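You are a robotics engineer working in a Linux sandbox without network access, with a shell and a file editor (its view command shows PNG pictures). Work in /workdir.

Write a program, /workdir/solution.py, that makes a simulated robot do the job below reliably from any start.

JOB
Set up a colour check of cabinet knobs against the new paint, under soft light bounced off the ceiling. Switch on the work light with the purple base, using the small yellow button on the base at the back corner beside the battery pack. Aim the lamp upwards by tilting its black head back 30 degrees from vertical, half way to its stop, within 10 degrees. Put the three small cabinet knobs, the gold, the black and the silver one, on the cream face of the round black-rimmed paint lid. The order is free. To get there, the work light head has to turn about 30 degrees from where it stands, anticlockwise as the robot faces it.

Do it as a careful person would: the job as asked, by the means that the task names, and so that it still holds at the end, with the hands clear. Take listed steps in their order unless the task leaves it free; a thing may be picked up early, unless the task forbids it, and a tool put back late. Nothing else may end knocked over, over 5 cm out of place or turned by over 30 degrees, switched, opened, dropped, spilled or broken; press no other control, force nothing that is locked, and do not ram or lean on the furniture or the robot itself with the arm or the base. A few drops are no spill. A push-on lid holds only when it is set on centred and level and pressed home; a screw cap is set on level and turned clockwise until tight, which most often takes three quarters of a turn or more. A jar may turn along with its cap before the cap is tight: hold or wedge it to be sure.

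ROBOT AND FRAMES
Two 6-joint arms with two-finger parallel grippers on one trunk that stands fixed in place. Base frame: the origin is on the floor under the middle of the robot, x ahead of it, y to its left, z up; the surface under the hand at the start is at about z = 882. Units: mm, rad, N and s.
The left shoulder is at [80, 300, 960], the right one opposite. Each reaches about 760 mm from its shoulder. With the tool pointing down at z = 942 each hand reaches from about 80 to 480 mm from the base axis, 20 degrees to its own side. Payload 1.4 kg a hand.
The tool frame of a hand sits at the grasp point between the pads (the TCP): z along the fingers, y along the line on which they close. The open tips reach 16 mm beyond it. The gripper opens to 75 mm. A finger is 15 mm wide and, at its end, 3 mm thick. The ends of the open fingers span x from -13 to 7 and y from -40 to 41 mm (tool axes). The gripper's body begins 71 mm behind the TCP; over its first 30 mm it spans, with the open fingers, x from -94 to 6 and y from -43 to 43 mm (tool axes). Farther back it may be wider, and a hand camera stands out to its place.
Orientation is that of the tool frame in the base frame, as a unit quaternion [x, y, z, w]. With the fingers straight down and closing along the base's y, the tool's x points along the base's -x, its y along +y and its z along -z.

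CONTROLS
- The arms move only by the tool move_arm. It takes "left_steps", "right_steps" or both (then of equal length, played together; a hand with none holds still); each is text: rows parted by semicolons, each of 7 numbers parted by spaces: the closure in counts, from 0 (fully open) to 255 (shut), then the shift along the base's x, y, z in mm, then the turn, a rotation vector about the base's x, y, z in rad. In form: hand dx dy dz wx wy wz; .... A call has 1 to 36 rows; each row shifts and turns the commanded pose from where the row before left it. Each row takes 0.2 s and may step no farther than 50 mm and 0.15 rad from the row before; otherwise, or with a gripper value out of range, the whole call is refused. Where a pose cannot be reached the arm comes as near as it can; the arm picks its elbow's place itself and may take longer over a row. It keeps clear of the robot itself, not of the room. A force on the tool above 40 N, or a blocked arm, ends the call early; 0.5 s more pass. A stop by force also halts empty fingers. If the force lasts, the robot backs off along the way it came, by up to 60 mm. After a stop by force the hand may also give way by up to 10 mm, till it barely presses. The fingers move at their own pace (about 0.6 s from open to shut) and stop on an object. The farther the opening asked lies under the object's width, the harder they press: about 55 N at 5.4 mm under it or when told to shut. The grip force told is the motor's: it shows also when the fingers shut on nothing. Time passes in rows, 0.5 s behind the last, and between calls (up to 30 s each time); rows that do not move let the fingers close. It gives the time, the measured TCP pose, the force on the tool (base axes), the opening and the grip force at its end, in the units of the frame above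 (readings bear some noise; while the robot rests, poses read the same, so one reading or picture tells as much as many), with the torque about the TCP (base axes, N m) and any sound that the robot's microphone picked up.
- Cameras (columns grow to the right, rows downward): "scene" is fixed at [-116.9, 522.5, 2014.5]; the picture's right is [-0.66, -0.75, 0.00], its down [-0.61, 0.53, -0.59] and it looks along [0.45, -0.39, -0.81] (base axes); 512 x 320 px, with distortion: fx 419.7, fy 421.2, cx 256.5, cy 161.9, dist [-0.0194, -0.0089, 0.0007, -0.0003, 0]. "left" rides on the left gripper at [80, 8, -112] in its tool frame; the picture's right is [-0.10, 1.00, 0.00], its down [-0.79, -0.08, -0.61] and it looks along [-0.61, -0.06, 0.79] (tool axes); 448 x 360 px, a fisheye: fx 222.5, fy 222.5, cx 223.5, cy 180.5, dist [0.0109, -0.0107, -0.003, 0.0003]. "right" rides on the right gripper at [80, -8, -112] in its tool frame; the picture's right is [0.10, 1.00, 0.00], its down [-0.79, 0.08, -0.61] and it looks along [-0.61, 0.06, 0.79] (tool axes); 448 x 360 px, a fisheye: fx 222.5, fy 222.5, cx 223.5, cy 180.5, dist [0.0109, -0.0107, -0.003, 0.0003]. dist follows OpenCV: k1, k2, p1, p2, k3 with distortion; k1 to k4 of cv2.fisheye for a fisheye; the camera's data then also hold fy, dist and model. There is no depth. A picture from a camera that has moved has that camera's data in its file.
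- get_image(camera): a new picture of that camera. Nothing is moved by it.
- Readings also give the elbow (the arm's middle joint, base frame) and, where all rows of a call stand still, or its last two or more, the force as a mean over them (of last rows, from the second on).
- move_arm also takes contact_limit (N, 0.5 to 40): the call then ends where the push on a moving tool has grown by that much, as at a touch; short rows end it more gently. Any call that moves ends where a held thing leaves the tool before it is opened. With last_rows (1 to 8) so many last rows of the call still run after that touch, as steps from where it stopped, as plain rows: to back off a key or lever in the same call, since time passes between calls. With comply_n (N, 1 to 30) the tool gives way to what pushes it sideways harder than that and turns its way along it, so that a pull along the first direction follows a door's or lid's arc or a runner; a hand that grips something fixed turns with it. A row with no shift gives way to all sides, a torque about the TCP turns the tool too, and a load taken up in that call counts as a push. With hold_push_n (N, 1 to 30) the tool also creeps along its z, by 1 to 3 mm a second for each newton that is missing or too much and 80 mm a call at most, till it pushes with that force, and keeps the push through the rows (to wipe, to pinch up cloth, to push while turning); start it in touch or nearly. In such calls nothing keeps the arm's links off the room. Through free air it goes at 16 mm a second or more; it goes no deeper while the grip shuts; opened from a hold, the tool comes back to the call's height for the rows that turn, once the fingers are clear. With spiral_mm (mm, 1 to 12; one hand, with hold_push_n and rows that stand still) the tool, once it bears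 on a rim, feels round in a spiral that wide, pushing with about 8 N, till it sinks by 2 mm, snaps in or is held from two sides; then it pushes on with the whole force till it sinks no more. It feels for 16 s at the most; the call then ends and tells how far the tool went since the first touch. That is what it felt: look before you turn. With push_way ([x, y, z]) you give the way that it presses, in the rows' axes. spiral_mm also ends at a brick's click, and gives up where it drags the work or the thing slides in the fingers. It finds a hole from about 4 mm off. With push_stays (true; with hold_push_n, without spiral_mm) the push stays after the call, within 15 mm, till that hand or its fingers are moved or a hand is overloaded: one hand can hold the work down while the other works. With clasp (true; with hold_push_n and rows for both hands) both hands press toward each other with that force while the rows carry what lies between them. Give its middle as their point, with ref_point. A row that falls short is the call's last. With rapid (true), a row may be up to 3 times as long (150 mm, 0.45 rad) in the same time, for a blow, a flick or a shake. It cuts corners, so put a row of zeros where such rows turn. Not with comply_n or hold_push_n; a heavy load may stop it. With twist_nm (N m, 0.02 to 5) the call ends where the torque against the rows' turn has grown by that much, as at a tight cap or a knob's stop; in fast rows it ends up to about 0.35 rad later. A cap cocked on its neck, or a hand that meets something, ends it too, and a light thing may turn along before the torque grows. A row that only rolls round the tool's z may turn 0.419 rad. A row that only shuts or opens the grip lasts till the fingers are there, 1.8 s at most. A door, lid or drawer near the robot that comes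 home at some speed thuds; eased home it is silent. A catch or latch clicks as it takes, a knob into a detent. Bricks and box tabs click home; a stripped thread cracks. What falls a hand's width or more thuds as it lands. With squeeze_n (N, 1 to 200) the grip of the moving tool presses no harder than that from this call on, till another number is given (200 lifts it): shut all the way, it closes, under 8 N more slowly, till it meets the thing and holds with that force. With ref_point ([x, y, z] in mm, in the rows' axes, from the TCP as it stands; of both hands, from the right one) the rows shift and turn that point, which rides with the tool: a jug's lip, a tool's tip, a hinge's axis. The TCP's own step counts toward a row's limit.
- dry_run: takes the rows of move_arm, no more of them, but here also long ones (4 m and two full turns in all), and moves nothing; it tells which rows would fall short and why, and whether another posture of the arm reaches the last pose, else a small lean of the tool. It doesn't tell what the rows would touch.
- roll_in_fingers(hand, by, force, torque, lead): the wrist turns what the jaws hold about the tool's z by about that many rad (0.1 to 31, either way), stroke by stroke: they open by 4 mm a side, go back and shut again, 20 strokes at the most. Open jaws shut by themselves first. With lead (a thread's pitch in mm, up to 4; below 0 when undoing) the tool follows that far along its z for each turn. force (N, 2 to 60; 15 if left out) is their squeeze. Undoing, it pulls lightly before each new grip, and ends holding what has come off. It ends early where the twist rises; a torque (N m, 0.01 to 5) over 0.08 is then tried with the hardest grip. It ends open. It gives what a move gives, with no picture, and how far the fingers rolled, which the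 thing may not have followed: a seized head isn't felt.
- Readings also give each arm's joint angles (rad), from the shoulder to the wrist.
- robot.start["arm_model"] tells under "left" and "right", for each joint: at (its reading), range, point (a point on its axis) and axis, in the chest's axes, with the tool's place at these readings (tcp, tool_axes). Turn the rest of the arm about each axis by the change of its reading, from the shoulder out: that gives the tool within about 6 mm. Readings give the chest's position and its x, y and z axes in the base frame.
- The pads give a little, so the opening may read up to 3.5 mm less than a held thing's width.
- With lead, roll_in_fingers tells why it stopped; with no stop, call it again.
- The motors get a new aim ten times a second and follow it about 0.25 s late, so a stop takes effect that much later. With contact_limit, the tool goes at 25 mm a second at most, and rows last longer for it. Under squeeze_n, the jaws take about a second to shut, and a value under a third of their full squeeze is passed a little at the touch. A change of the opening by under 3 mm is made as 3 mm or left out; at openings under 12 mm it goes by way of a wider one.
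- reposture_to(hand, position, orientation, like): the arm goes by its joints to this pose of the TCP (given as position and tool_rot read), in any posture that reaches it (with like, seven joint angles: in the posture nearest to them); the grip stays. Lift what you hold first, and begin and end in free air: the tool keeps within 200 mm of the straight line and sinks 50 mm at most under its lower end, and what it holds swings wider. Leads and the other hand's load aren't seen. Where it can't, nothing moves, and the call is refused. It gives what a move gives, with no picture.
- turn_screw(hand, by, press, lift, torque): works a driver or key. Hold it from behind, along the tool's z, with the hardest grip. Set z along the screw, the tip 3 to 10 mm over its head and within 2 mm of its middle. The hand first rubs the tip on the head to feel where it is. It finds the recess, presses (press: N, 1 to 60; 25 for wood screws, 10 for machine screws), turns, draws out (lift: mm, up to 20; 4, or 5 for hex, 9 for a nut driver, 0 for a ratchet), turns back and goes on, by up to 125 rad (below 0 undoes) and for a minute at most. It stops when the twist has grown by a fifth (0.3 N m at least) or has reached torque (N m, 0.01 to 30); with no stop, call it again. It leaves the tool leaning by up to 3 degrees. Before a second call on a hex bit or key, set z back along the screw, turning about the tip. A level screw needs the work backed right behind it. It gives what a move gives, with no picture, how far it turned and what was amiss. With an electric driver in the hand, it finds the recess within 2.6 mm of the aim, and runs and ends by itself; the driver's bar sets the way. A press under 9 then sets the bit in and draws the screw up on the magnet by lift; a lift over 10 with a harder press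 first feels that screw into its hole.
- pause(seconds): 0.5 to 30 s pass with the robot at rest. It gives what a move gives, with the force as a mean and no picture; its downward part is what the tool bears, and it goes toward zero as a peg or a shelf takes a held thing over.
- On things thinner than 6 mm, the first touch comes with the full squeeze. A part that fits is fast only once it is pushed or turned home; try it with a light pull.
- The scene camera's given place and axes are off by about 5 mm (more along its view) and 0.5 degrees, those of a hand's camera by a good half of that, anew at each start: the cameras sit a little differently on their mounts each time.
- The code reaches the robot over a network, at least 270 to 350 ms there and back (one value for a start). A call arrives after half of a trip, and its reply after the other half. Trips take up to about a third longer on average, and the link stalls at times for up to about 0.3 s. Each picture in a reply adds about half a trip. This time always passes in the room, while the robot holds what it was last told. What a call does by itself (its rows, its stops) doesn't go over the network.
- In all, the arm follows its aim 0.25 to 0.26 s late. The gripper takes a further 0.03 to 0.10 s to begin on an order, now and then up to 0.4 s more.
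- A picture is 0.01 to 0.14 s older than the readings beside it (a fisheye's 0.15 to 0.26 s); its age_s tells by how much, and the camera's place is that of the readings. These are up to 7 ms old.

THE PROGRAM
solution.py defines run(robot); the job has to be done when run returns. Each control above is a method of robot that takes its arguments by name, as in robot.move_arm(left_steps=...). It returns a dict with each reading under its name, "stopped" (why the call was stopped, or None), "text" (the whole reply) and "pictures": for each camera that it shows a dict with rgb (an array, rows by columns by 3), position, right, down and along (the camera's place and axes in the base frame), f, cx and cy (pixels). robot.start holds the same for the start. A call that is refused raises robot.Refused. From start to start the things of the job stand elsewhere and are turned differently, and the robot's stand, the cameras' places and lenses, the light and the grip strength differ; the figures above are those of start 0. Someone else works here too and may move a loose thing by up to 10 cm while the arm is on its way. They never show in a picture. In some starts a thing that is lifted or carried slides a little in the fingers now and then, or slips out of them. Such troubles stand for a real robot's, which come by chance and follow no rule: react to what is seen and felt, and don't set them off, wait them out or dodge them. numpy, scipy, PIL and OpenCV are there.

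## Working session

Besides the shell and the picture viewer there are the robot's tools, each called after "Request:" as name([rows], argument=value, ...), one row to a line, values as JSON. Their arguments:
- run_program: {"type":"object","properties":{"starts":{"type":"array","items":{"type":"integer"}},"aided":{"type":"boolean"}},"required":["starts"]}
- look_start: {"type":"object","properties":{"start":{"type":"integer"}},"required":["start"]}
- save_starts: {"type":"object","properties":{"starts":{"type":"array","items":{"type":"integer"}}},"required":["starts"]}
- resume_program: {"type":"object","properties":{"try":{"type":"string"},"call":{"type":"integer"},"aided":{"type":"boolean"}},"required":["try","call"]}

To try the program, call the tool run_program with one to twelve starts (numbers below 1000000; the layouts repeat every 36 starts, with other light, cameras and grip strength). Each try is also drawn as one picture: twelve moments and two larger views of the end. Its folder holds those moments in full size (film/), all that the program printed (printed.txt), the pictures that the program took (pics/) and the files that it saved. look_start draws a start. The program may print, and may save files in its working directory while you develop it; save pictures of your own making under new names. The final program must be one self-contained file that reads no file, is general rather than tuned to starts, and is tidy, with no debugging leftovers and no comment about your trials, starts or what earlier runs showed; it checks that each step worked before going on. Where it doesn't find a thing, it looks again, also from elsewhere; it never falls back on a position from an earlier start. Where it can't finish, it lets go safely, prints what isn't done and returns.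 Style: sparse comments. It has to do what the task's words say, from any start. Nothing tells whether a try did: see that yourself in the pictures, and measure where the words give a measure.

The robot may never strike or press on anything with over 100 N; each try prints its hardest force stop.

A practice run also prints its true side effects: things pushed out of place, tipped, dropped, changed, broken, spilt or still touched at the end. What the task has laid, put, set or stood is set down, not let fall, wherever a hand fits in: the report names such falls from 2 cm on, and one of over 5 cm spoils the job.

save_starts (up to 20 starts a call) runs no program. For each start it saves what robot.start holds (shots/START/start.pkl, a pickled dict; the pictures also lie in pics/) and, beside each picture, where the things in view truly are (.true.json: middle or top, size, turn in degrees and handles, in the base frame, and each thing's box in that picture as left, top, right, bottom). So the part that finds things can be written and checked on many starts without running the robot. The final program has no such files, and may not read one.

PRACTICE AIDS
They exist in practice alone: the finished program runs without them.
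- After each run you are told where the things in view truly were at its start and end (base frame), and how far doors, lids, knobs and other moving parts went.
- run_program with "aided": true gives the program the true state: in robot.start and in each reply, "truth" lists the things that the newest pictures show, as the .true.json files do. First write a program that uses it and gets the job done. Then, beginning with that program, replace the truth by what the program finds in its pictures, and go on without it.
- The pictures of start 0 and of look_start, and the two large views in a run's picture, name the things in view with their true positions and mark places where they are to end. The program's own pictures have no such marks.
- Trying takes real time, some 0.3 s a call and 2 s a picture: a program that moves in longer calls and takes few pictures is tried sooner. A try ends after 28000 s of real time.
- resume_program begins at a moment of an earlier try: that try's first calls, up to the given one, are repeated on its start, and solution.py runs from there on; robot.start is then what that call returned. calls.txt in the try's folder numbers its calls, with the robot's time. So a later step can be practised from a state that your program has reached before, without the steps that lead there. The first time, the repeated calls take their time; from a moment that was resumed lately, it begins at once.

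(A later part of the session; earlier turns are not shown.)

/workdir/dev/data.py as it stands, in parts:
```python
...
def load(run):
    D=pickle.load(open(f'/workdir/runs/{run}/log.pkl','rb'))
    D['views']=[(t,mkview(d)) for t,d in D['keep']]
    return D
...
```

```bash
cd /workdir; cat src/20_arm.py
```

```text
class Arm:
    """One arm: its kinematics, what has been learnt of its errors, and moves in the counter's frame."""

    JOINTS = [0, 1, 3, 4, 5, 6]
    STRAIGHT_ELBOW = 0.24

    def __init__(self, robot, side):
        self.robot, self.side = robot, side
        start = robot.start
        model = start["arm_model"][side]
        chest, axes = np.array(start["chest position"]), np.array(start["chest axes"])
        self.zero = np.array(model["at"])[self.JOINTS]
        self.low, self.high = np.array(model["range"])[self.JOINTS].T
        self.low[2] = max(self.low[2], self.STRAIGHT_ELBOW)
        self.points = np.array(model["point"])[self.JOINTS] @ axes + chest
        self.axes = np.array(model["axis"])[self.JOINTS] @ axes
        self.tcp = np.array(model["tcp"]) @ axes + chest
        self.tool = Rotation.from_matrix((np.array(model["tool_axes"]) @ axes).T).as_matrix()
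        self.base = self.points[0]
        self.forget()
        self.asked_gap = OPEN
        self.read(start)
        camera = View(start["pictures"][side])
        self.eye = self.read_R.T @ (camera.p - self.read_p)
        self.eye_axes = self.read_R.T @ camera.R
        self.eye_shift = np.zeros(3)

    def forget(self):
        # Six joint offsets and a shift, with their covariance.
        self.error = np.zeros(9)
        self.spread = np.diag([0.025] * 3 + [0.07] * 3 + [15.0] * 3) ** 2

    def read(self, reply):
        self.reply = reply
        self.q = np.array(reply[self.side + "_joint angles"])[self.JOINTS]
        self.read_p = np.array(reply[self.side + "_position"])
        self.read_R = Rotation.from_quat(reply[self.side + "_tool_rot"]).as_matrix()
        self.gap = reply[self.side + "_finger_gap"]

    def forward(self, q):
        R, shift = np.eye(3), np.zeros(3)
        points, axes = [], []
        for r, point, axis in zip(turn(self.axes * (q - self.zero)[:, None]), self.points, self.axes):
            points.append(R @ point + shift)
            axes.append(R @ axis)
            R, shift = R @ r, shift + R @ (point - r @ point)
        p, axes = R @ self.tcp + shift, np.array(axes)
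        return p, R @ self.tool, np.vstack([np.cross(axes, p - points).T, axes.T])

    def pose(self, q=None):
        p, R, _ = self.forward((self.q if q is None else q) + self.error[:6])
        return p + self.error[6:], R

    def solve(self, p, R):
        """The joint readings at which the tool truly has this pose, and their room to the limits."""
        q = self.zero.copy()
        weight = np.array([1, 1, 1, 200, 200, 200.0])
        for _ in range(40):
            at, axes, J = self.forward(q)
            miss = np.r_[p - self.error[6:] - at, turn_between(axes, R)] * weight
            if np.linalg.norm(miss) < 0.1:
                q = q - self.error[:6]
                return q, min((q - self.low).min(), (self.high - q).min())
            J = J * weight[:, None]
            step = np.linalg.solve(J.T @ J + 25 * np.eye(6), J.T @ miss)
            q = q + step * min(1, 0.4 / np.abs(step).max())
            q[2] = max(q[2], self.STRAIGHT_ELBOW + 0.02)
        return None, -1.0

    def can(self, p, R, room=0.06):
        q, margin = self.solve(p, R)
        return margin > room and q[2] > self.STRAIGHT_ELBOW + 0.3

    def bearing(self, p):
        return np.degrees(np.arctan2(p[1] - self.base[1], p[0] - self.base[0]))

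    def radius(self, p):
        return apart(p, self.base)

    def outward(self, p, least=0, bearing=None):
        """The most upright tool axes that reach a place, by default pointing away from the shoulder."""
        for tilt in range(least, 90):
            R = pointing(self.bearing(p) if bearing is None else bearing, tilt)
            if self.can(p, R):
                return R
        raise Trouble(f"the {self.side} arm cannot reach {np.round(p)}")

    def play(self, rows, **options):
        closure = round(255 * (1 - self.asked_gap / OPEN))
        text = "; ".join(f"{closure} " + " ".join(f"{v:.5f}" for v in row) for row in rows)
        self.read(self.robot.move_arm(**{self.side + "_steps": text}, **options))
        if self.reply["stopped"]:
            raise Trouble(f"the {self.side} arm was stopped: {self.reply['stopped']}")

    def follow(self, joint_path):
        """Moves on from the present readings, easing into the end."""
        path = np.array([self.q, *joint_path])
        path = np.insert(path, -1, [path[-1] + u * (path[-2] - path[-1]) for u in (0.45, 0.15)], axis=0)
        poses = [self.forward(q)[:2] for q in path]
        rows = [np.r_[b[0] - a[0], turn_between(a[1], b[1])] for a, b in zip(poses, poses[1:])] + [np.zeros(6)]
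        for first in range(0, len(rows), 36):
            self.play(rows[first:first + 36])

    def joints(self, p, R):
        q, margin = self.solve(p, R)
        if margin < 0:
            raise Trouble(f"the {self.side} arm cannot reach {np.round(p)}")
        return q

    def swing(self, p, R):
        """Through free air, joint by joint."""
        q = self.joints(p, R)
        count = 1 + int(np.abs(q - self.q) @ [14, 12, 9, 8, 8, 8])
        self.follow(np.linspace(self.q, q, count + 1)[1:])

    def line(self, p, R=None, step=15):
        p0, R0 = self.pose()
        R = R0 if R is None else R
        twist = turn_between(R0, R)
        bend = np.abs(self.joints(p, R) - self.q).max()
        count = 1 + int(max(np.linalg.norm(p - p0) / step, np.linalg.norm(twist) / 0.07, bend / 0.06))
        self.follow([self.joints(p0 + (p - p0) * u, turn(twist * u) @ R0) for u in np.arange(1, count + 1) / count])

    def approach(self, p, R, way, distances):
        """Comes in by stages along one line, so that joint friction stays the same and is made up for."""
        for distance in distances:
            self.line(p - distance * way, R, step=8)

    def nudge(self, shift):
        self.play([np.r_[shift / 2, 0, 0, 0]] * 2 + [np.zeros(6)])

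    def grip(self, gap):
        self.asked_gap = gap
        self.play([np.zeros(6)] * 3, squeeze_n=SQUEEZE)

    def post(self, bearing, radius=400, height=175):
        p = above(self.base + radius * heading(bearing), height)
        return p, self.outward(p)

    def travel(self, p, R):
        """Swings round only near the shoulder and high up; goes in and out along radial lines."""
        here = self.pose()[0]
        if abs(self.bearing(here) - self.bearing(p)) > 3:
            for end in (here, p):
                if self.radius(end) > 450 or end[2] < COUNTER + 100:
                    self.swing(*self.post(self.bearing(end), min(self.radius(end), 400)))
        self.swing(p, R)

    def picture(self):
        """A hand picture taken at rest, with the camera placed as well as is known."""
        for _ in range(6):
            before = self.read_p
            self.read(self.robot.pause(seconds=0.5))
            if np.linalg.norm(self.read_p - before) > 0.4:
                continue
            view = View(self.robot.get_image(camera=self.side)["pictures"][self.side])
            if np.linalg.norm(view.p - self.read_p - self.read_R @ self.eye) < 2.0:
                break
        else:
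            view = View(self.robot.get_image(camera=self.side)["pictures"][self.side])
        view.q, view.gap = self.q, self.gap
        self.place(view)
        for (u, v), out in zip(self.tips(view, self.eye_shift), (-1, 1)):
            outline = [(u - 5 * out, v - 6), (u - 12 * out, v + 25), (u - 12 * out, 400), (u + 115 * out, 400),
                       (u + 115 * out, v + 90), (u + 6 * out, v - 6)]
            cv2.fillPoly(view.free, [np.int32(outline)], 0)
        view.free[int(view.centre[1] + 0.3 * view.f[1]):] = 0
        return view

    def place(self, view):
        p, R = self.pose(view.q)
        view.p, view.R = p + R @ (self.eye + self.eye_shift), R @ self.eye_axes

    def tips(self, view, eye_shift):
        tips = (FINGER_TIP + [0, view.gap / 2, 0]) * [[1, -1, 1], [1, 1, 1]]
        return view.pixels((tips - self.eye - eye_shift) @ self.eye_axes)

    def learn(self, view, pattern):
        """Locates a view on the counter and learns the arm's errors from it; tells whether that worked."""
        self.place(view)
        p, _, J = self.forward(view.q + self.error[:6])
        lever = view.p - self.error[6:] - p
        G = np.hstack([np.vstack([J[:3] + np.cross(J[3:].T, lever).T, J[3:]]), np.eye(6, 3)])
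        spread = self.spread + np.diag([0.001] * 6 + [2.0] * 3) ** 2
        expected = G @ spread @ G.T + np.diag([0.2] * 3 + [0.002] * 3) ** 2
        found = locate(view, pattern, expected, 70 if np.trace(expected[3:, 3:]) > 0.03 ** 2 else 25)
        if found is None:
            return False
        gain = spread @ G.T @ np.linalg.inv(expected)
        self.error = self.error + gain @ found[0]
        self.spread = spread - gain @ (expected - found[1]) @ gain.T
        return True

    def find_fingers(self, views):
        """Finds how the camera sits on its mount from the open fingers, dark in all these views."""
        grey = np.log(blur(np.max([v.rgb.mean(-1) for v in views], axis=0), 0.6) + 20)
        along = np.linspace(0, 1, 24)[:, None]
        # A finger's edges in pixels from its tip (outward, down), each with its normal and weight.
        edges = [((-2.5, 4), (-3.9, 30), (-1, 0), 1), ((2.8, 2.5), (25.8, 30.5), (0.8, -0.6), 1),
                 ((-1, 0), (1, 0), (0, -1), 0.3)]

        def contrast(shift):
            total = 0.0
            for tip, out in zip(self.tips(views[0], shift), (-1, 1)):
                for a, b, normal, weight in edges:
                    line = tip + (np.array(a) * (1 - along) + np.array(b) * along) * (out, 1)
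                    off = 1.2 * np.array(normal) * (out, 1)
                    total += weight * np.clip(sample(grey, line + off) - sample(grey, line - off), -0.2, 0.9).mean()
            return total - 0.002 * shift @ shift

        grid = np.array(list(itertools.product(range(-8, 9, 2), range(-8, 9, 2), range(-12, 13, 3))), float)
        best, _ = climb(lambda x: contrast(self.eye_axes @ x),
                        max(grid, key=lambda x: contrast(self.eye_axes @ x)), [1, 1, 1.5], 3)
        self.eye_shift = self.eye_axes @ best
```

```bash
cd /workdir; cat src/30_lamp.py src/40_knobs.py
```

```text
def rounded_box(low, high, radius):
    """Points on the edges of a box with rounded corners."""
    low, high = np.array(low, float) + radius, np.array(high, float) - radius
    cores = np.array(list(itertools.product(*zip(low, (low + high) / 2, high))))
    ways = np.array([w for w in itertools.product((-1, 0, 1), repeat=3) if any(w)], float)
    outward = np.sign(np.round(cores - (low + high) / 2, 6))
    return np.array([core + radius * way / np.linalg.norm(way) for core, out in zip(cores, outward) for way in ways
                     if np.all(way * (way - out) == 0) and np.abs(out).sum() > 1])


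def purple(colours):
    red, green, blue = np.moveaxis(colours, -1, 0)
    return ramp((np.minimum(red, blue) - green) / (colours.mean(-1) + 0.1), 0.06, 0.2)


def yellow(colours):
    red, green, blue = np.moveaxis(colours, -1, 0)
    return ramp((np.minimum(red, 1.15 * green) - blue) / (colours.mean(-1) + 0.15), 0.25, 0.55)


class Lamp:
    """Where the work light stands and how far its head is tilted, fitted to pictures by its shape."""

    BASE = rounded_box((-90, -60, 2), (90, 60, 29), 10)
    BATTERY = rounded_box((-85, -30, 30), (14, 30, 72), 10)
    YOKE = [rounded_box((40, y - 3, 30), (70, y + 3, 131), 1) for y in (-55, 55)]
    HEAD = rounded_box((-13, -51, -45), (13, 51, 45), 10)

    def __init__(self, x, y, bearing, tilt=0.0):
        self.state = np.array([x, y, bearing, tilt], float)

    @property
    def axes(self):
        return turn(UP * np.radians(self.state[2]))

    @property
    def head_axes(self):
        return self.axes @ turn([0, -np.radians(self.state[3]), 0])

    def point(self, local):
        return above(self.state[:2], 0) + np.asarray(local, float) @ self.axes.T

    def head_point(self, local):
        return self.point(LAMP_PIVOT) + np.asarray(local, float) @ self.head_axes.T

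    def draw(self, view):
        """Labels a view's pixels: 1 base, 2 battery, 3 yoke, 4 head."""
        parts = [(self.point(self.BATTERY), 2), (self.head_point(self.HEAD), 4)]
        parts += [(self.point(arm), 3) for arm in self.YOKE]
        parts.sort(key=lambda part: -np.linalg.norm(part[0].mean(0) - view.p))
        labels = np.zeros(view.free.shape, np.uint8)
        for points, label in [(self.point(self.BASE), 1)] + parts:
            uv = np.clip(view.project(points), -2000, 2000)
            # Filling takes in every pixel that an edge touches, so draw the outline a little smaller.
            uv -= 0.5 * np.sign(uv - uv.mean(0))
            cv2.fillConvexPoly(labels, cv2.convexHull(np.int32(uv * 16)), label, cv2.LINE_8, 4)
        return labels

    @staticmethod
    def evidence(view):
        """For each label, how well each pixel suits it."""
        colours = blur(view.balanced(), 0.7)
        base = purple(colours)
        dark = (1 - ramp(colours.max(-1), 0.5, 0.75)) * (1 - base)
        grey = ramp(colours.min(-1), 0.5, 0.7) * (1 - base)
        suits = np.stack([0 * base, 1.4 * base - 0.4, dark - 0.5 - base, 0.4 * grey - 0.3 - base, dark - 0.5 - base])
        return suits * view.free

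    def agreement(self, views, evidence):
        return sum(np.take_along_axis(e, self.draw(v)[None], 0).sum() for v, e in zip(views, evidence))

    def fit(self, views, search=False):
        """Refines the pose, or with search finds it anew; tells whether the purple base bears it out."""
        evidence = [self.evidence(v) for v in views]

        def score(state):
            return Lamp(*state).agreement(views, evidence)

        starts = [self.state]
        if search:
            starts = [[*self.state[:2], bearing, self.state[3]] for bearing in range(-180, 180, 30)]
            starts = [climb(score, s, [16, 16, 12, 0], 1)[0] for s in starts]
        tilts = [[*max(starts, key=score)[:3], tilt] for tilt in range(0, 61, 5)]
        self.state, _ = climb(score, max(tilts, key=score), [4, 4, 3, 4])
        covered = sum((e[1][(self.draw(v) == 1)] > 0.3).sum() for v, e in zip(views, evidence))
        drawn = sum(((self.draw(v) == 1) & (v.free > 0)).sum() for v in views)
        return drawn > 150 and covered > 0.45 * drawn

    @classmethod
    def find(cls, views):
        plans = [view.plan(20, image=purple(view.balanced())) for view in views]
        mass = blur(sum(image * valid for image, valid in plans) / np.float32(len(views)), 30)
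        i, j = np.unravel_index(mass.argmax(), mass.shape)
        lamp = cls(XS[i], YS[j], 0.0)
        return lamp if mass[i, j] > 0.05 and lamp.fit(views, search=True) else None

    def find_button(self, view):
        """The middle of the yellow button's top, near where the lamp's shape puts it, or None."""
        tint = yellow(blur(view.balanced(), 0.5))
        ring = np.array([heading(a) for a in range(0, 360, 20)])

        def score(p):
            # The disc half way up the button's side stands for its whole outline.
            inside, outside = (sample(tint, view.project(p - 2 * UP + np.vstack([r * ring for r in radii]))).mean()
                               for radii in ((2.5, 5, 7), (9, 11, 13)))
            return inside - outside

        near = [self.point(LAMP_BUTTON + [x, y, 0]) for x in range(-15, 16, 3) for y in range(-15, 16, 3)]
        p, sure = climb(score, max(near, key=score), [1.5, 1.5, 0], 2)
        return p if sure > 0.35 else None


def fit_lid(view, centre, reach=12):
    """Centre and radius of the lid's face from its edge against the black rim, or None."""
    grey = view.balanced().mean(-1)
    ways = np.array([heading(a)[:2] for a in range(0, 360, 4)])
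    circle = np.r_[centre[:2], LID_FACE_RADIUS]
    for width in (reach, 6):
        radii = LID_FACE_RADIUS + np.arange(-width - 4, width + 4, 0.25)
        points = above(circle[:2] + radii[:, None] * ways[:, None], LID_RIM_HEIGHT)
        level = sample(grey, view.project(points))
        fall = -gaussian_filter1d(level, 5, axis=1, order=1)[:, 16:-16]
        at, rows = fall.argmax(1) + 16, np.arange(len(ways))
        inside, outside = level[rows, at - 16], level[rows, at + 14]
        good = view.sees(points[rows, at]) & (inside > 1.0) & (outside < 0.7 * inside)
        if good.sum() < 20:
            return None
        edge = points[rows, at, :2][good]

        def miss(c):
            return np.r_[np.linalg.norm(edge - c[:2], axis=1) - c[2], c[2] - LID_FACE_RADIUS]

        circle = least_squares(miss, circle, loss="cauchy").x
    on_edge = np.abs(miss(circle)) < 1.5
    return circle if on_edge.sum() >= 25 and abs(circle[2] - LID_FACE_RADIUS) < 4 else None


def find_lid(view):
    """A cream disc in a black ring anywhere in a view, or None."""
    image, valid = view.plan(LID_RIM_HEIGHT, image=view.balanced().mean(-1))
    radius = CELL * np.hypot(*(np.indices((109, 109)) - 54))
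    face = (radius > 45) & (radius < LID_FACE_RADIUS - 3)
    rim = (radius > LID_FACE_RADIUS + 1) & (radius < LID_RADIUS - 1)
    light, dark = (ramp(image, 1.0, 1.25) - 0.5) * valid, (0.5 - ramp(image, 0.5, 0.9)) * valid
    score = np.minimum(cv2.filter2D(light, -1, face / face.sum()), cv2.filter2D(dark, -1, rim / rim.sum()))
    i, j = np.unravel_index(score.argmax(), score.shape)
    return fit_lid(view, [XS[i], YS[j]]) if score[i, j] > 0.1 else None


# Radius and height over the head's middle of the rings that outline what has the knob's colour.
KNOB_RINGS = {"gold": np.array([(11.0, 5.5), (KNOB_RADIUS, 0.0), (11.0, -5.5)]),
              "black": np.array([(11.0, 5.5), (KNOB_RADIUS, 0.0), (11.0, -5.5)]),
              "silver": np.array([(13.0, 5.0)])}
# In tool axes: where a knob's head is held, and the lowest corners of the fingers and the camera.
GRASP = np.array([-2.0, 0.0, 4.0])
KNOB_GAP = 43.0
HAND_PARTS = np.array([(x, side * (KNOB_GAP / 2 + thick), z) for side in (-1, 1) for x, thick, z in
                       ((6, 2, 16), (-13, 2, 16), (6, 4, 0), (6, 6, -10), (6, 10, -20))]
                      + [(x, y, z) for y in (-20, -8, 4) for x, z in ((88, -106), (100, -122))])
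# Places on the lid, outward and leftward from its middle as the right shoulder sees it.
SLOTS = np.array([(7.0, 32.0), (7.0, -16.0), (-33.0, 8.0)])


def knob_colour(view, kind):
    """How far each pixel has the colour of this knob."""
    if kind not in view.tints:
        colours = blur(view.balanced(), 0.7)
        if kind == "gold":
            tint = yellow(colours)
        elif kind == "black":
            tint = 1 - ramp(colours.max(-1), 0.5, 0.8)
        else:
            level = colours.mean(-1)
            steel = blur((colours[..., 2] - colours[..., 0]) / (level + 0.1), 0.7)
            tint = ramp(steel, 0.0, 0.1) * ramp(level, 0.55, 0.75) * (1 - purple(colours))
        view.tints[kind] = tint
    return view.tints[kind]


def knob_likeness(view, kind, centres):
    """How well a knob's head with its middle at these points fits a view; NaN where that is hidden."""
    rings = KNOB_RINGS[kind]
    ray = centres - view.p
    across = np.cross(ray, UP)
    across /= np.linalg.norm(across, axis=-1, keepdims=True) + 1e-9
    upward = np.cross(across, ray / np.linalg.norm(ray, axis=-1, keepdims=True))
    angles = np.radians(np.arange(-90, 270, 22.5))[:, None]
    ways = np.cos(angles) * across[:, None] + np.sin(angles) * upward[:, None]
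    level = np.linalg.norm(ways[..., :2], axis=-1, keepdims=True) + 1e-9
    radius, height = np.moveaxis(rings[(level * rings[:, 0] + ways[..., 2:] * rings[:, 1]).argmax(-1)], -1, 0)
    outline = radius[..., None] * ways * [1, 1, 0] / level + height[..., None] * UP
    offsets = [0.4 * outline] + [outline + gap * ways for gap in (-4, -1.5, 1.5, 4, 20)]
    uv = view.project(centres[:, None] + np.array(offsets))
    seen = sample(view.free, uv) > 0
    tint = sample(knob_colour(view, kind), uv) * seen
    inside = tint[:3].sum((0, 2)) / (seen[:3].sum((0, 2)) + 1e-9)
    beside = tint[3:5, :, 2:-1].sum((0, 2)) / (seen[3:5, :, 2:-1].sum((0, 2)) + 1e-9)
    around = (tint[5] + np.roll(tint[5], 1, -1)).max(-1) / 2
    return np.where(seen[:5].mean((0, 2)) > 0.85, inside - beside - 0.3 * around, np.nan)


def find_knob(views, kind, lid, near, reach):
    """The middle of a knob's head within reach of a place, or None."""
    def score(centres):
        fits = np.array([knob_likeness(view, kind, centres) for view in views])
        return np.nansum(fits, 0) / np.maximum(np.isfinite(fits).sum(0), len(views) / 2)

    steps = np.arange(-reach, reach + 1, 5.0)
    grid = np.array(list(itertools.product(steps, steps)))
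    grid = above(grid[np.hypot(*grid.T) <= reach] + near[:2], KNOB_WAIST)
    grid[apart(grid.T, lid) < LID_RADIUS, 2] += LID_FACE_HEIGHT
    grid = grid[sum(sample(knob_colour(v, kind), v.project(grid)) * v.sees(grid) for v in views) > 0.3]
    if not len(grid):
        return None
    centre, sure = climb(lambda p: score(p[None])[0], grid[score(grid).argmax()], [2, 2, 0], 2)
    note('  find', kind, len(views), centre, round(sure, 2))
    return centre if sure > 0.52 else None


def clearance(centre, R, others):
    """The room between other knobs and a hand that has a knob at this place."""
    parts = centre + (HAND_PARTS - GRASP) @ R.T
    low = parts[parts[:, 2] < centre[2] + 14]
    gaps = [min(apart(low.T, other).min(), apart(centre, other) - KNOB_RADIUS) - KNOB_RADIUS for other in others]
    return min(gaps, default=np.inf)
```

```bash
cd /workdir; cat src/50_job.py; cat dev/rec.py dev/build.sh dev/data.py dev/show.py dev/crop.py dev/moves.py
```

```text
class Job:
    def __init__(self, robot):
        self.robot = robot
        self.left, self.right = Arm(robot, "left"), Arm(robot, "right")
        self.pattern = self.lid = self.lamp = None
        self.knobs = {}

    def park(self, arm):
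        arm.travel(*arm.post(55 if arm is self.left else -30, 240))

    def look(self, arm, pose=None):
        """A hand picture located on the counter, or None."""
        if pose is not None:
            arm.travel(*pose)
        view = arm.picture()
        ok = arm.learn(view, self.pattern)
        keep(sys._getframe(1).f_code.co_name + ('' if ok else ' lost'), view)
        if not ok: note('LOST view')
        return view if ok else None

    def calibrate(self, arm, posts):
        """Looks from several posts to find the camera's seat and the arm's errors."""
        views = []
        for post in posts:
            arm.travel(*arm.post(*post))
            views.append(arm.picture())
        arm.find_fingers(views)
        views = [view for view in views if arm.learn(view, self.pattern)]
        note('calibrate', len(views), np.degrees(arm.error[:6]), arm.error[6:], arm.eye_shift)
        if len(views) < 2:
            raise Trouble(f"the {arm.side} hand camera does not recognise the counter")
        return views

    def prepare(self):
        for arm in (self.left, self.right):
            arm.line(arm.pose()[0] + [-10, 0, 110], pointing(0, 6))
            self.park(arm)
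        scene = View(self.robot.get_image(camera="scene")["pictures"]["scene"])
        self.pattern = speckle(scene)[0]
        views = self.calibrate(self.right, [(-5, 345), (12, 440), (28, 345), (45, 345)])
        circles = [circle for circle in map(find_lid, views) if circle is not None]
        if circles:
            # The lid's known size sets the scale of the scene camera's map.
            circle = np.median(circles, axis=0)
            scene.p = above(circle, 0) + (scene.p - above(circle, 0)) * LID_FACE_RADIUS / circle[2]
            self.pattern = speckle(scene)[0]
            self.right.forget()
            views = [view for view in views if self.right.learn(view, self.pattern)]
        keep('scene', scene); [keep('survey', v) for v in views]
        self.take_stock(views)

    def take_stock(self, views):
        """Finds the lid and the knobs in these views; tells whether all are there."""
        circles = [circle for circle in map(find_lid, views) if circle is not None]
        self.knobs = {}
        if not circles:
            return False
        self.lid = np.median(circles, axis=0)[:2] if np.ptp(circles, axis=0).max() < 8 else circles[-1][:2]
        for kind in KNOB_RINGS:
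            centre = find_knob(views, kind, self.lid, self.right.base + 480 * heading(20), 340)
            if centre is not None:
                self.knobs[kind] = centre
        note('stock', self.lid, *[f'{k} {np.round(p[:2] - self.lid)}' for k, p in self.knobs.items()])
        return len(self.knobs) == len(KNOB_RINGS)

    def survey(self):
        """Looks from more and more posts till the lid and all the knobs are found."""
        arm = self.right
        middle = 15 if self.lid is None else arm.bearing(self.lid)
        posts = [(0, 440), (14, 370), (30, 345), (-12, 345, 200), (6, 280, 200), (22, 440, 210), (45, 345), (-25, 345)]
        views = []
        for swing, *rest in posts:
            view = self.look(arm, arm.post(middle + swing, *rest))
            if view is not None:
                views.append(view)
                if len(views) > 1 and self.take_stock(views[-3:]):
                    return

    def on_lid(self, centre):
        return apart(centre, self.lid) < 50

    def set_knobs(self):
        for _ in range(10):
            loose = [kind for kind, centre in self.knobs.items() if not self.on_lid(centre)]
            if loose:
                try:
                    self.fetch(min(loose, key=lambda kind: apart(self.knobs[kind], self.lid)))
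                except Trouble as trouble:
                    note('TROUBLE', trouble)
                    self.let_go()
            self.survey()
            missing = [kind for kind in KNOB_RINGS if kind not in self.knobs or not self.on_lid(self.knobs[kind])]
            if not missing:
                return
            if not loose and not any(kind in self.knobs for kind in missing):
                break
        raise Trouble("not seen on the lid: " + ", ".join(missing))

    def choose_slot(self, others):
        """The next place on the lid, moved aside if another knob is too near it."""
        arm = self.right
        bearing = arm.bearing(self.lid)
        axes = turn(UP * np.radians(bearing))[:2, :2]
        wanted = SLOTS[sum(map(self.on_lid, others))] - [np.clip(arm.radius(self.lid) - 605, 0, 10), 0]

        def centre(slot):
            return above(self.lid + axes @ slot, LID_FACE_HEIGHT + KNOB_WAIST)

        def merit(slot):
            return min(clearance(centre(slot), pointing(bearing, 40), others), 8) - 0.2 * apart(slot, wanted)

        slots = wanted + np.array(list(itertools.product(range(-80, 81, 2), repeat=2)))
        return centre(max(slots[(np.hypot(*slots.T) < 45) & (slots[:, 1] > -20)], key=merit))

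    def holding(self, centre, bearing, tilt):
        """The tool pose that has a knob's head at this place, tilted further only where it must be."""
        R = self.right.outward(centre - pointing(bearing, tilt) @ GRASP, tilt, bearing)
        return centre - R @ GRASP, R

    def fetch(self, kind):
        arm = self.right
        others = [centre for other, centre in self.knobs.items() if other != kind]
        slot = self.choose_slot(others)
        # The knob keeps upright by being set down with the tilt that it was taken with.
        tilts = [self.holding(p, arm.bearing(p), 34)[1][2, 2] for p in (slot, self.knobs[kind])]
        tilt = round(np.degrees(np.arccos(-max(tilts))))
        if tilt > 56:
            raise Trouble("the lid is out of reach")
        home, bearing = self.pick(kind, tilt, others)
        try:
            slot = self.carry(slot, tilt, others)
        except Trouble:
            if self.holds_knob():
                arm.line(*self.holding(above(home, arm.pose()[0][2] - COUNTER), bearing, tilt))
                self.set_down(home, bearing, tilt)
            raise
        self.set_down(slot, arm.bearing(slot), tilt)

    def pick(self, kind, tilt, others):
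        arm, centre = self.right, self.knobs[kind]
        bearings = [arm.bearing(centre) + aside for aside in range(-45, 46, 5)]
        bearing = max((b for b in bearings if arm.can(centre + 5 * UP, pointing(b, tilt))),
                      key=lambda b: min(clearance(centre, pointing(b, tilt), others), 12)
                      - 0.1 * abs(b - arm.bearing(centre)), default=arm.bearing(centre))
        arm.travel(*self.holding(centre + 85 * UP, bearing, tilt))
        arm.grip(KNOB_GAP)
        for height in (55, 32):
            arm.line(*self.holding(centre + height * UP, bearing, tilt))
            view = self.look(arm)
            centre = None if view is None else find_knob([view], kind, self.lid, centre, 10)
            if centre is None:
                raise Trouble(f"the {kind} knob is not where it was")
        p, R = self.holding(centre, bearing, tilt)
        arm.approach(p, R, -UP, (16, 6, 0))
        miss = (arm.pose()[0] - p) @ R
        note('pick', kind, 'tilt', tilt, 'aside', round(bearing - arm.bearing(centre)), 'miss', miss)
        keep('grasp', arm.picture())
        arm.grip(0)
        note('gap', arm.gap)
        if not self.holds_knob():
            raise Trouble(f"the {kind} knob was missed")
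        return centre, bearing

    def holds_knob(self):
        return self.right.asked_gap == 0 and 8 < self.right.gap < 36

    def carry(self, slot, tilt, others):
        """Takes the held knob over its slot, no higher than need be; gives the slot as last seen."""
        arm = self.right
        start, bearing = arm.pose()[0], arm.bearing(slot)
        gate = slot - 60 * heading(bearing)
        way = np.vstack([np.linspace(start, gate, 25), np.linspace(gate, slot, 8)])
        lift = 16 if all(apart(way.T, other).min() > 45 for other in others) else 34
        arm.line(above(start, slot[2] + lift - COUNTER))
        arm.line(*self.holding(gate + lift * UP, bearing, tilt))
        view = self.look(arm)
        circle = None if view is None else fit_lid(view, self.lid)
        note('carry', lift, None if circle is None else circle - [*self.lid, 0], arm.gap)
        if not self.holds_knob():
            raise Trouble("the knob slipped")
        if circle is None:
            raise Trouble("the lid is not where it was")
        arm.line(*self.holding(slot + lift * UP, bearing, tilt))
        return slot

    def set_down(self, centre, bearing, tilt):
        """Lowers the held knob till it stands, then lets go."""
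        arm = self.right
        p, R = self.holding(centre, bearing, tilt)
        arm.approach(p, R, -UP, (11, 6))
        lag = 0.0
        for _ in range(16):
            before = arm.pose()[0]
            arm.nudge(np.r_[0.4 * (p - before)[:2], -2.5])
            now = arm.pose()[0]
            lag = max(0.0, lag + 2.5 - (before[2] - now[2]))
            note('   down', now - p, lag, np.array(arm.reply['right_wrist_force']))
            if lag > (6 if now[2] < p[2] + 3 else 14) or now[2] < p[2] - 7:
                break
        keep('down', arm.picture())
        arm.nudge(lag / 2 * UP)
        self.let_go()

    def let_go(self):
        """Opens the right hand and lifts it clear."""
        arm = self.right
        if arm.asked_gap < KNOB_GAP:
            arm.grip(KNOB_GAP)
        p, R = arm.pose()
        note('let go', p)
        if p[2] < COUNTER + 70:
            bearing, tilt = np.degrees([np.arctan2(R[1, 2], R[0, 2]), np.arccos(-R[2, 2])])
            p = above(p, 75)
            arm.line(p, arm.outward(p, round(tilt), bearing))
        arm.grip(OPEN)

    def find_lamp(self, arm, bearing):
        views = []
        for post in ((0, 400), (-18, 345), (18, 345), (0, 300, 230), (-36, 345), (36, 345)):
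            view = self.look(arm, arm.post(bearing + post[0], *post[1:]))
            views += [] if view is None else [view]
            if len(views) > 1:
                self.lamp = Lamp.find(views[-3:])
                if self.lamp is not None:
                    note('lamp', self.lamp.state)
                    return
        raise Trouble("the work light was not found")

    def head_hold(self, angle, tilt):
        """The tool pose that has the top of the head between the fingers, from along its hinge."""
        lamp = Lamp(*self.lamp.state[:3], angle)
        return lamp.head_point([0, -26, 31]), lamp.head_axes @ lamp.axes.T @ pointing(lamp.state[2] + 90, tilt)

    def aim_head(self):
        arm = self.right
        self.find_lamp(arm, 35 if self.lid is None else arm.bearing(self.lid) + 22)
        for attempt in range(5):
            tilt = next((t for t in range(62, 82, 2) if all(arm.can(*self.head_hold(a, t)) for a in (0, 35))), 80)
            p, R = self.head_hold(0, tilt)
            back = p - 80 * R[:, 2]
            arm.travel(back - 25 * R[:, 2], R)
            views = [self.look(arm)]
            arm.line(back, R)
            views = [view for view in views + [self.look(arm)] if view is not None]
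            if not (views and self.lamp.fit(views)):
                self.find_lamp(arm, arm.bearing(p))
                continue
            angle = self.lamp.state[3]
            note('head', tilt, self.lamp.state)
            if abs(angle - HEAD_GOAL) < 5:
                return
            self.turn_head(max(angle, 0), tilt)
            arm.line(back - 25 * R[:, 2], R)
        raise Trouble(f"the head stands at about {self.lamp.state[3]:.0f} degrees")

    def turn_head(self, angle, tilt):
        arm = self.right
        p, R = self.head_hold(angle, tilt)
        arm.approach(p, R, R[:, 2], (70, 45, 20, 0))
        note('  hold miss', (arm.pose()[0] - p) @ self.lamp.axes)
        try:
            arm.grip(0)
            note('  gripped', (arm.pose()[0] - p) @ self.lamp.axes, arm.gap)
            if 22 < arm.gap < 34:
                pivot, hinge, first = self.lamp.point(LAMP_PIVOT), -self.lamp.axes[:, 1], arm.pose()[1]
                for _ in range(3):
                    p, R = arm.pose()
                    rest = np.radians(HEAD_GOAL - angle) - turn_between(first, R) @ hinge
                    note('  rest', np.degrees(rest), np.array(arm.reply['right_wrist_force']), 10 * np.array(arm.reply['right_torque']))
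                    if abs(rest) < 0.025:
                        break
                    turns = [turn(hinge * a) for a in np.linspace(0, rest, 2 + int(abs(rest) / 0.04))[1:]]
                    arm.follow([arm.joints(pivot + T @ (p - pivot), T @ R) for T in turns])
        finally:
            p0 = arm.pose()[0]
            arm.grip(OPEN)
            p, R = arm.pose()
            note('  sprang', (p - p0) @ self.lamp.axes)
            arm.line(p - 70 * R[:, 2] + 10 * UP)

    def switch_on(self):
        left, right = self.left, self.right
        if self.lamp is None:
            self.find_lamp(right, 35)
        bearing = left.bearing(self.lamp.point(LAMP_BUTTON))
        right.travel(*right.post(right.bearing(self.lamp.state) - 35, 345, 220))
        dark = self.look(right); keep('scene dark', View(self.robot.get_image(camera="scene")["pictures"]["scene"]))
        views = self.calibrate(left, [(bearing + 25, 330), (bearing + 10, 420), (bearing + 5, 330), (bearing - 10, 330)])
        [keep('left', v) for v in views]
        self.lamp.fit(views); note('lamp', self.lamp.state)
        self.press()
        self.park(left)
        lit = self.look(right); keep('scene lit', View(self.robot.get_image(camera="scene")["pictures"]["scene"]))

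    def press(self):
        """Presses the button with shut fingers that lean away from the battery; tells whether it clicked."""
        arm, lamp = self.left, self.lamp
        R = turn(-lamp.axes[:, 0] * np.radians(14)) @ pointing(lamp.state[2], 42)
        tip = R @ [5, 0, 16] + lamp.axes @ [1.5, -1, 0]
        button = lamp.point(LAMP_BUTTON)
        arm.grip(0)
        arm.travel(button - tip + 85 * UP, R)
        for height in (65, 45):
            arm.line(button - tip + height * UP, R)
            view = self.look(arm)
            button = None if view is None else lamp.find_button(view)
            if button is None:
                return False
            note('button', (button - lamp.point(LAMP_BUTTON)) @ lamp.axes)
        p = button - tip
        arm.approach(p, R, -UP, (25, 13, 5))
        clicked = False
        for _ in range(30):
            arm.nudge(np.r_[0.6 * (p - arm.pose()[0])[:2], -3.0])
            miss = (arm.pose()[0] - p) @ lamp.axes
            clicked = "click" in str(arm.reply.get("heard"))
            note('   press', miss, np.array(arm.reply['left_wrist_force']), clicked)
            if clicked or np.hypot(*miss[:2]) > 8 or miss[2] < -8:
                break
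        arm.line(p + 85 * UP, R)
        return clicked


def run(robot):
    job = Job(robot)
    job.prepare()
    for step in (job.set_knobs, job.aim_head, job.switch_on):
        try:
            step()
        except Trouble as trouble:
            print("Not done:", trouble)
    job.park(job.right)


import pickle as _pk, traceback as _tb, sys
class _Rec:
    def __init__(s, r): s._r = r; s.log = []; s.start = r.start; s.Refused = r.Refused
    def __getattr__(s, n):
        f = getattr(s._r, n)
        def g(**k):
            out = f(**k); s.log.append((n, k, out)); return out
        return g
_NOTES = []
def note(*a): _NOTES.append(f'{len(_R[0].log)} ' + ' '.join(' '.join(str(np.round(x, 1)).split()) if isinstance(x, np.ndarray) else f'{x:.2f}' if isinstance(x, float) else str(x) for x in a))
_KEEP = []
def keep(tag, v):
    d = dict(v.__dict__); d['rgb'] = v.rgb.astype(np.uint8); d.pop('tints'); d['call'] = len(_R[0].log); _KEEP.append((tag, d))
_R = []
_run = run
def run(robot):
    r = _Rec(robot); _R.append(r)
    try: _run(r)
    except Exception: print(_tb.format_exc()[-900:])
    finally:
        _pk.dump(dict(start=robot.start, log=r.log, keep=_KEEP), open('log.pkl', 'wb'))
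        open('notes.txt', 'w').write('\n'.join(_NOTES) + '\n')
#!/bin/bash
# usage: build.sh [extra run file]  -> solution.py with the dev wrapper
cd /workdir
python3 - "$@" <<'P'
import glob,sys
parts=[open(f).read().strip('\n') for f in sorted(glob.glob('src/*.py'))]
parts+=[open(f).read().strip('\n') for f in sys.argv[1:]]
open('solution.py','w').write('\n\n\n'.join(parts)+'\n')
P
import pickle,numpy as np,glob,sys
sys.path.insert(0,'/workdir')
import importlib.util
def lib():
    import types
    m=types.ModuleType('S')
    exec('\n'.join(open(f).read() for f in sorted(glob.glob('/workdir/src/*.py'))), m.__dict__)
    m.note=lambda *a: None; m.keep=lambda *a: None
    return m
S=lib()
def mkview(d):
    v=S.View.__new__(S.View); v.__dict__.update(d); v.rgb=v.rgb.astype(np.float32); v.tints={}; return v
def load(run):
    D=pickle.load(open(f'/workdir/runs/{run}/log.pkl','rb'))
    D['views']=[(t,mkview(d)) for t,d in D['keep']]
    return D
def truth_map(D):
    """maps true points to the frame of the scene picture, via the lid"""
    T={}
    for t in D['start']['truth']: T.setdefault(t['name'],[]).append(t)
    return T
RUNS=['006_start0','006_start24']+[f'007_start{i}' for i in (1,3,5,7,14,25,26,29)]
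def truth(D):
    """true knob places (gold, black, silver) carried into the picture frame by the lid's offset"""
    T=truth_map(D)
    lids=[S.find_lid(v) for t,v in D['views'] if t=='survey']
    lid=np.median([l for l in lids if l is not None],axis=0)
    off=lid[:2]-np.array(T['paint can lid'][0]['centre'][:2])
    return [np.array(k['centre'][:2])+off for k in T['cabinet knob']], lid, off
from data import *
import cv2
run,cols,scale=sys.argv[1],int(sys.argv[2]),float(sys.argv[3]); tags=sys.argv[4:]
D=load(run); ims=[]
for i,(t,v) in enumerate(D['views']):
    if any(t.startswith(x) or x==str(i) for x in tags):
        im=v.rgb.astype(np.uint8)[...,::-1]
        im=im[:290][::-1,::-1] if v.fisheye else cv2.resize(im,(448,290))
        im=cv2.resize(im,None,fx=scale,fy=scale,interpolation=cv2.INTER_CUBIC)
        cv2.putText(im,f'{i} {t}',(5,20),0,0.6,(0,255,255),2); ims.append(im)
while len(ims)%cols: ims.append(ims[0]*0)
cv2.imwrite('/workdir/view/a.png',np.vstack([np.hstack(ims[i:i+cols]) for i in range(0,len(ims),cols)]))
from data import *
import cv2
def crop(v,P,half=55,z=4,extra=None):
    c=v.project(P).astype(int); im=v.rgb.astype(np.uint8)[...,::-1] if extra is None else np.repeat((extra*255).clip(0,255).astype(np.uint8)[...,None],3,2)
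    im=np.pad(im,((400,400),(400,400),(0,0)))[c[1]+400-half*2//3:c[1]+400+half*2//3,c[0]+400-half:c[0]+400+half]
    return cv2.resize(im[::-1,::-1].copy(),None,fx=z,fy=z,interpolation=cv2.INTER_CUBIC)
def save(rows): cv2.imwrite('/workdir/view/a.png',np.vstack([np.hstack(r) for r in rows]))
from data import *
np.set_printoptions(precision=1,suppress=True,linewidth=200)
D=load(sys.argv[1]); a,b=int(sys.argv[2]),int(sys.argv[3])
pos={s:np.array(D['start'][s+'_position']) for s in('left','right')}; cmd={s:pos[s].copy() for s in pos}; side='right'
for i,(n,k,o) in enumerate(D['log'],1):
    if n=='get_image':
        if a<=i<=b: print(i,'image')
        continue
    d=np.zeros(6); nr=0; g=''
    for s in pos:
        if s+'_steps' in k:
            side=s; rows=np.array([r.split() for r in k[s+'_steps'].split(';')],float); d=rows[:,1:].sum(0); nr=len(rows); cmd[s]+=d[:3]; g=int(rows[-1,0])
    p=np.array(o[side+'_position'])
    if a<=i<=b: print(i,n[:5],side[0],o['t'],nr,g,'cmd',d[:3],'moved',p-pos[side],'cmd-read',cmd[side]-p,'F',np.array(o[side+'_wrist_force']),'gap',o[side+'_finger_gap'],o['stopped'] or '',{x:y for x,y in k.items() if 'steps' not in x and x!='seconds'} or '',o.get('heard',''))
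    for s in pos: pos[s]=np.array(o[s+'_position'])
```

```bash
cd /workdir; ls runs/009_start0; cat runs/009_start0/printed.txt; cat runs/009_start0/notes.txt | cut -c1-150
```

```text
calls.txt
film
film.png
log.pkl
notes.txt
pics
printed.txt
solution.py
Not done: not seen on the lid: silver
19 calibrate 4 [ 1.2 0.1 -0.1 0.8 3.6 1.5] [-6. -1.9 2.4] [ 3.8 1. -1.7]
19   find gold 4 [515. 5.7 937.5] 0.80
19   find black 4 [408. 47.7 937.5] 0.85
19   find silver 4 [500. -43.8 937.5] 0.65
19 stock [622.7 -75.9] gold [-108.   82.] black [-215.  124.] silver [-123.   32.]
25   find silver 1 [500. -43.3 937.5] 0.69
28   find silver 1 [500. -42.3 937.5] 0.76
31 pick silver tilt 42 aside 10 miss [-1.6 0.2 -2.3]
34 gap 28.70
38 carry 16 [-0.5 0.3 65.5] 28.70
42    down [2.6 0.8 7.8] 3.13 [6.9 3.3 3.5]
43    down [2.6 0.8 6.6] 4.38 [7.4 3.7 4.1]
44    down [2.4 0.8 7.1] 7.44 [7.5 3.5 4.2]
45    down [2.5 0.8 7.9] 10.65 [6.8 3.8 3.4]
46    down [2.3 0.7 6.4] 11.71 [1.4 1.1 2.2]
47    down [2. 1.9 7.1] 14.86 [7.1 2.5 5.6]
51 let go [608.1 -48.1 940.7]
59   find gold 2 [515.5 6.7 937.5] 0.83
59   find black 2 [409. 48.2 937.5] 0.88
59   find silver 2 [ 611. -389.8 937.5] 0.57
59 stock [623. -75.7] gold [-108.   82.] black [-214.  124.] silver [ -12. -314.]
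64   find gold 1 [515. 6.7 937.5] 0.90
67   find gold 1 [514.5 7.2 937.5] 0.87
70 pick gold tilt 42 aside 0 miss [-2.8 -0.7 -3.7]
73 gap 28.90
77 carry 16 [-0.7 0.2 65.5] 28.90
81    down [3.2 1.5 7.6] 2.62 [6.9 3.2 4.3]
82    down [3.3 1.6 7.7] 5.25 [7.1 4.1 4.5]
83    down [2.9 1.4 7. ] 7.02 [5.5 2.7 5. ]
84    down [3. 1.8 7.5] 10.04 [6.8 3.3 5.8]
85    down [3. 1.8 7.5] 12.46 [11.7 4.8 5.8]
86    down [2.8 1.4 6.7] 14.20 [5.9 2.8 4.4]
90 let go [608.6 -48.1 945.2]
99   find gold 2 [622.5 -39.3 941.5] 0.77
99   find black 2 [409. 48.2 937.5] 0.88
99   find silver 2 [ 611. -389.3 937.5] 0.55
99 stock [623.8 -75.5] gold [-1. 36.] black [-215.  124.] silver [ -13. -314.]
105   find black 1 [408.5 48.2 937.5] 0.88
108   find black 1 [409. 48.7 937.5] 0.65
111 pick black tilt 41 aside 0 miss [ 1.2 -0.5 -0.3]
114 gap 28.90
118 carry 16 [-0.1 -0. 65.6] 28.90
122    down [-0.1 -0.1 2.4] 2.00 [7.7 2.6 0.9]
123    down [-0.4 -0.2 2.3] 4.33 [8.5 3.2 2.1]
124    down [0.3 0.1 2. ] 6.54 [6.3 2. 2.1]
128 let go [631. -90.8 951.3]
136   find gold 2 [621.5 -39.3 941.5] 0.76
136   find black 2 [637.5 -88.3 941.5] 0.82
136   find silver 2 [ 610.5 -389.3 937.5] 0.41
136 stock [623.9 -75.3] gold [-2. 36.] black [ 14. -13.]
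139   find gold 3 [621.5 -39.3 941.5] 0.71
139   find black 3 [637.5 -88.3 941.5] 0.66
139   find silver 3 [ 610.5 -389.3 937.5] 0.27
139 stock [623.9 -75.3] gold [-2. 36.] black [ 14. -13.]
142   find gold 3 [621. -39.3 941.5] 0.44
142   find black 3 [641.5 -88.8 941.5] 0.37
142   find silver 3 [ 592.5 -466.3 937.5] 0.25
142 stock [623.7 -75.6]
145   find gold 3 [622.5 -42.8 941.5] 0.65
145   find black 3 [641.5 -88.8 941.5] 0.37
145   find silver 3 [ 614.5 -386.8 937.5] 0.36
145 stock [623.2 -76. ] gold [-1. 33.]
148   find gold 3 [621.5 -41.8 941.5] 0.67
148   find black 3 [635.5 -87.8 941.5] 0.42
148   find silver 3 [ 614.5 -386.8 937.5] 0.36
148 stock [623.8 -75.9] gold [-2. 34.]
151   find gold 3 [623. -42.8 941.5] 0.67
151   find black 3 [635.5 -87.8 941.5] 0.42
151   find silver 3 [ 614.5 -386.8 937.5] 0.28
151 stock [623.2 -75. ] gold [-0. 32.]
154   find gold 3 [620.5 -40.3 941.5] 0.70
154   find black 3 [638. -85.8 941.5] 0.60
154   find silver 3 [ 575. -465.8 937.5] 0.39
154 stock [623.5 -75.2] gold [-3. 35.] black [ 14. -11.]
160   find gold 2 [622. -39.8 941.5] 0.75
160   find black 2 [637.5 -86.8 941.5] 0.80
160   find silver 2 [ 609.5 -389.3 937.5] 0.45
160 stock [623.9 -75.4] gold [-2. 36.] black [ 14. -11.]
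163   find gold 3 [621.5 -39.8 941.5] 0.70
163   find black 3 [638.5 -88.3 941.5] 0.62
163   find silver 3 [ 609.5 -389.3 937.5] 0.30
163 stock [623.9 -75.4] gold [-2. 36.] black [ 15. -13.]
166   find gold 3 [623.5 -42.8 941.5] 0.44
166   find black 3 [639. -90.8 941.5] 0.35
166   find silver 3 [ 581. -467.3 937.5] 0.25
166 stock [623.7 -75.7]
169   find gold 3 [622.5 -42.8 941.5] 0.65
169   find black 3 [639. -90.8 941.5] 0.35
169   find silver 3 [ 615. -386.3 937.5] 0.35
169 stock [623.3 -76. ] gold [-1. 33.]
172   find gold 3 [622. -42.8 941.5] 0.68
172   find black 3 [635. -86.8 941.5] 0.40
172   find silver 3 [ 615. -386.3 937.5] 0.35
172 stock [623.8 -75.9] gold [-2. 33.]
175   find gold 3 [622. -42.8 941.5] 0.68
175   find black 3 [635. -86.8 941.5] 0.40
175   find silver 3 [ 615. -386.8 937.5] 0.28
175 stock [623.3 -74.9] gold [-1. 32.]
178   find gold 3 [620.5 -40.8 941.5] 0.71
178   find black 3 [636.5 -85.8 941.5] 0.60
178   find silver 3 [ 576. -465.8 937.5] 0.38
178 stock [624.1 -75.2] gold [-4. 34.] black [ 12. -11.]
184 lamp [560. 177.5 -46.1 10.5]
191 head 68 [ 5.590e+02 1.775e+02 -4.610e+01 2.000e-01]
195   hold miss [0.3 1. 1.2]
196   gripped [-2. 0.7 -5.2] 30.00
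196   rest 29.75 [-1.6 -1.4 0. ] [ 0.3 -0.2 1.5]
197   rest 1.78 [3.1 2. 2.5] [2.2 3.4 2.9]
198   rest -0.30 [3.8 3.1 3.9] [2.9 1.7 2.8]
199   sprang [ 2.2 -0.2 1. ]
207 head 68 [559. 177.5 -45.8 31.8]
224 calibrate 4 [-0.4 1.1 -0.7 6. -1.1 -0.6] [10.8 3.1 -0.1] [-0.9 0.8 0.6]
224 lamp [559.5 178.5 -45.4 27.5]
230 button [-0.3 0.3 0. ]
233 button [-1.3 0.8 0. ]
237    press [0.4 0.4 2.4] [ 5.9 -0.2 1.2] False
238    press [-0.2 1.2 0.2] [7.3 0.6 3.6] False
239    press [-0.5 0.4 1. ] [ 1.6 -1. 1.1] True
```

```bash
cd /workdir; ls shots | tr '\n' ' '; python3 - <<'P'
import json,glob
f=sorted(glob.glob('/workdir/shots/0/pics/*scene*.true.json')+glob.glob('/workdir/shots/0/*scene*.true.json'))
print(f)
for t in json.load(open(f[0])) if isinstance(json.load(open(f[0])),list) else json.load(open(f[0])).get('things',[]): print(t)
P
```

```text
0 1 10 11 12 13 14 15 16 17 18 19 2 20 21 22 23 24 25 26 27 28 29 3 30 31 32 33 34 35 4 5 6 7 8 9 ['/workdir/shots/0/pics/000_scene.true.json']
{'name': 'work light button', 'centre': [553.0, 262.0, 948.0], 'handles': [[553.0, 262.0, 950.0]], 'moves': 'slides', 'axis': [0.0, 0.0, -1.0], 'now': -0.0, 'shut_open': [0.0, 3.0], 'box': [176, 191, 181, 196]}
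{'name': 'work light head', 'centre': [609.0, 141.0, 1030.0], 'handles': [[609.0, 141.0, 1075.0]], 'moves': 'turns', 'axis': [-0.71, -0.71, 0.0], 'pivot': [609.0, 141.0, 1030.0], 'now': 0.0, 'shut_open': [0.0, 60.0], 'box': [177, 131, 215, 157]}
{'name': 'cabinet knob', 'centre': [526.0, 10.0, 929.0], 'size': [31.0, 31.0, 28.0], 'yaw': -99.0, 'tilt': 0, 'foot_top_z': [915.0, 943.0], 'box': [243, 152, 252, 163]}
{'name': 'paint can lid', 'centre': [635.0, -72.0, 918.0], 'size': [150.0, 150.0, 7.0], 'yaw': -90.0, 'tilt': 0, 'foot_top_z': [915.0, 922.0], 'box': [224, 112, 268, 145]}
{'name': 'cabinet knob', 'centre': [420.0, 52.0, 929.0], 'size': [31.0, 31.0, 28.0], 'yaw': 132.0, 'tilt': 0, 'foot_top_z': [915.0, 943.0], 'box': [255, 180, 265, 191]}
{'name': 'cabinet knob', 'centre': [509.0, -40.0, 929.0], 'size': [31.0, 31.0, 28.0], 'yaw': 22.0, 'tilt': 0, 'foot_top_z': [915.0, 943.0], 'box': [259, 147, 268, 158]}
{'name': 'dishwasher rinse button', 'centre': [388.0, -275.0, 755.0], 'handles': [[386.0, -275.0, 755.0]], 'moves': 'slides', 'axis': [1.0, 0.0, 0.0], 'now': -0.0, 'shut_open': [0.0, 3.0]}
{'name': 'dishwasher start button', 'centre': [388.0, -335.0, 755.0], 'handles': [[386.0, -335.0, 755.0]], 'moves': 'slides', 'axis': [1.0, 0.0, 0.0], 'now': -0.0, 'shut_open': [0.0, 3.0]}
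{'name': 'dishwasher cancel button', 'centre': [388.0, -395.0, 755.0], 'handles': [[386.0, -395.0, 755.0]], 'moves': 'slides', 'axis': [1.0, 0.0, 0.0], 'now': -0.0, 'shut_open': [0.0, 3.0]}
{'name': 'flat screwdriver', 'centre': [529.0, -172.0, 929.0], 'size': [200.0, 29.0, 29.0], 'yaw': 18.0, 'tilt': 9, 'foot_top_z': [913.0, 946.0], 'box': [263, 118, 315, 144]}
{'name': 'paint brush', 'centre': [498.0, -455.0, 959.0], 'size': [245.0, 40.0, 14.0], 'yaw': -170.0, 'tilt': 0, 'foot_top_z': [952.0, 966.0], 'box': [323, 73, 361, 95]}
{'name': 'battery pack', 'centre': [545.0, 205.0, 968.0], 'size': [66.0, 98.0, 45.0], 'yaw': 45.0, 'tilt': 0, 'foot_top_z': [945.0, 990.0], 'box': [181, 164, 207, 197]}
{'name': 'work light', 'centre': [570.0, 180.0, 980.0], 'size': [124.0, 180.0, 130.0], 'yaw': 45.0, 'tilt': 0, 'foot_top_z': [915.0, 1045.0], 'box': [174, 136, 220, 202]}
{'name': 'painting set box', 'centre': [555.0, -500.0, 949.0], 'size': [420.0, 235.0, 68.0], 'yaw': -169.0, 'tilt': 0, 'foot_top_z': [915.0, 983.0], 'box': [289, 33, 416, 128]}
{'name': 'cardboard insert', 'centre': [555.0, -500.0, 935.0], 'size': [390.0, 210.0, 34.0], 'yaw': -169.0, 'tilt': 0, 'foot_top_z': [918.0, 952.0], 'box': [293, 42, 408, 114]}
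{'name': 'roller cover', 'centre': [502.0, -541.0, 982.0], 'size': [230.0, 60.0, 60.0], 'yaw': -162.0, 'tilt': 0, 'foot_top_z': [952.0, 1012.0], 'box': [335, 55, 402, 88]}
```

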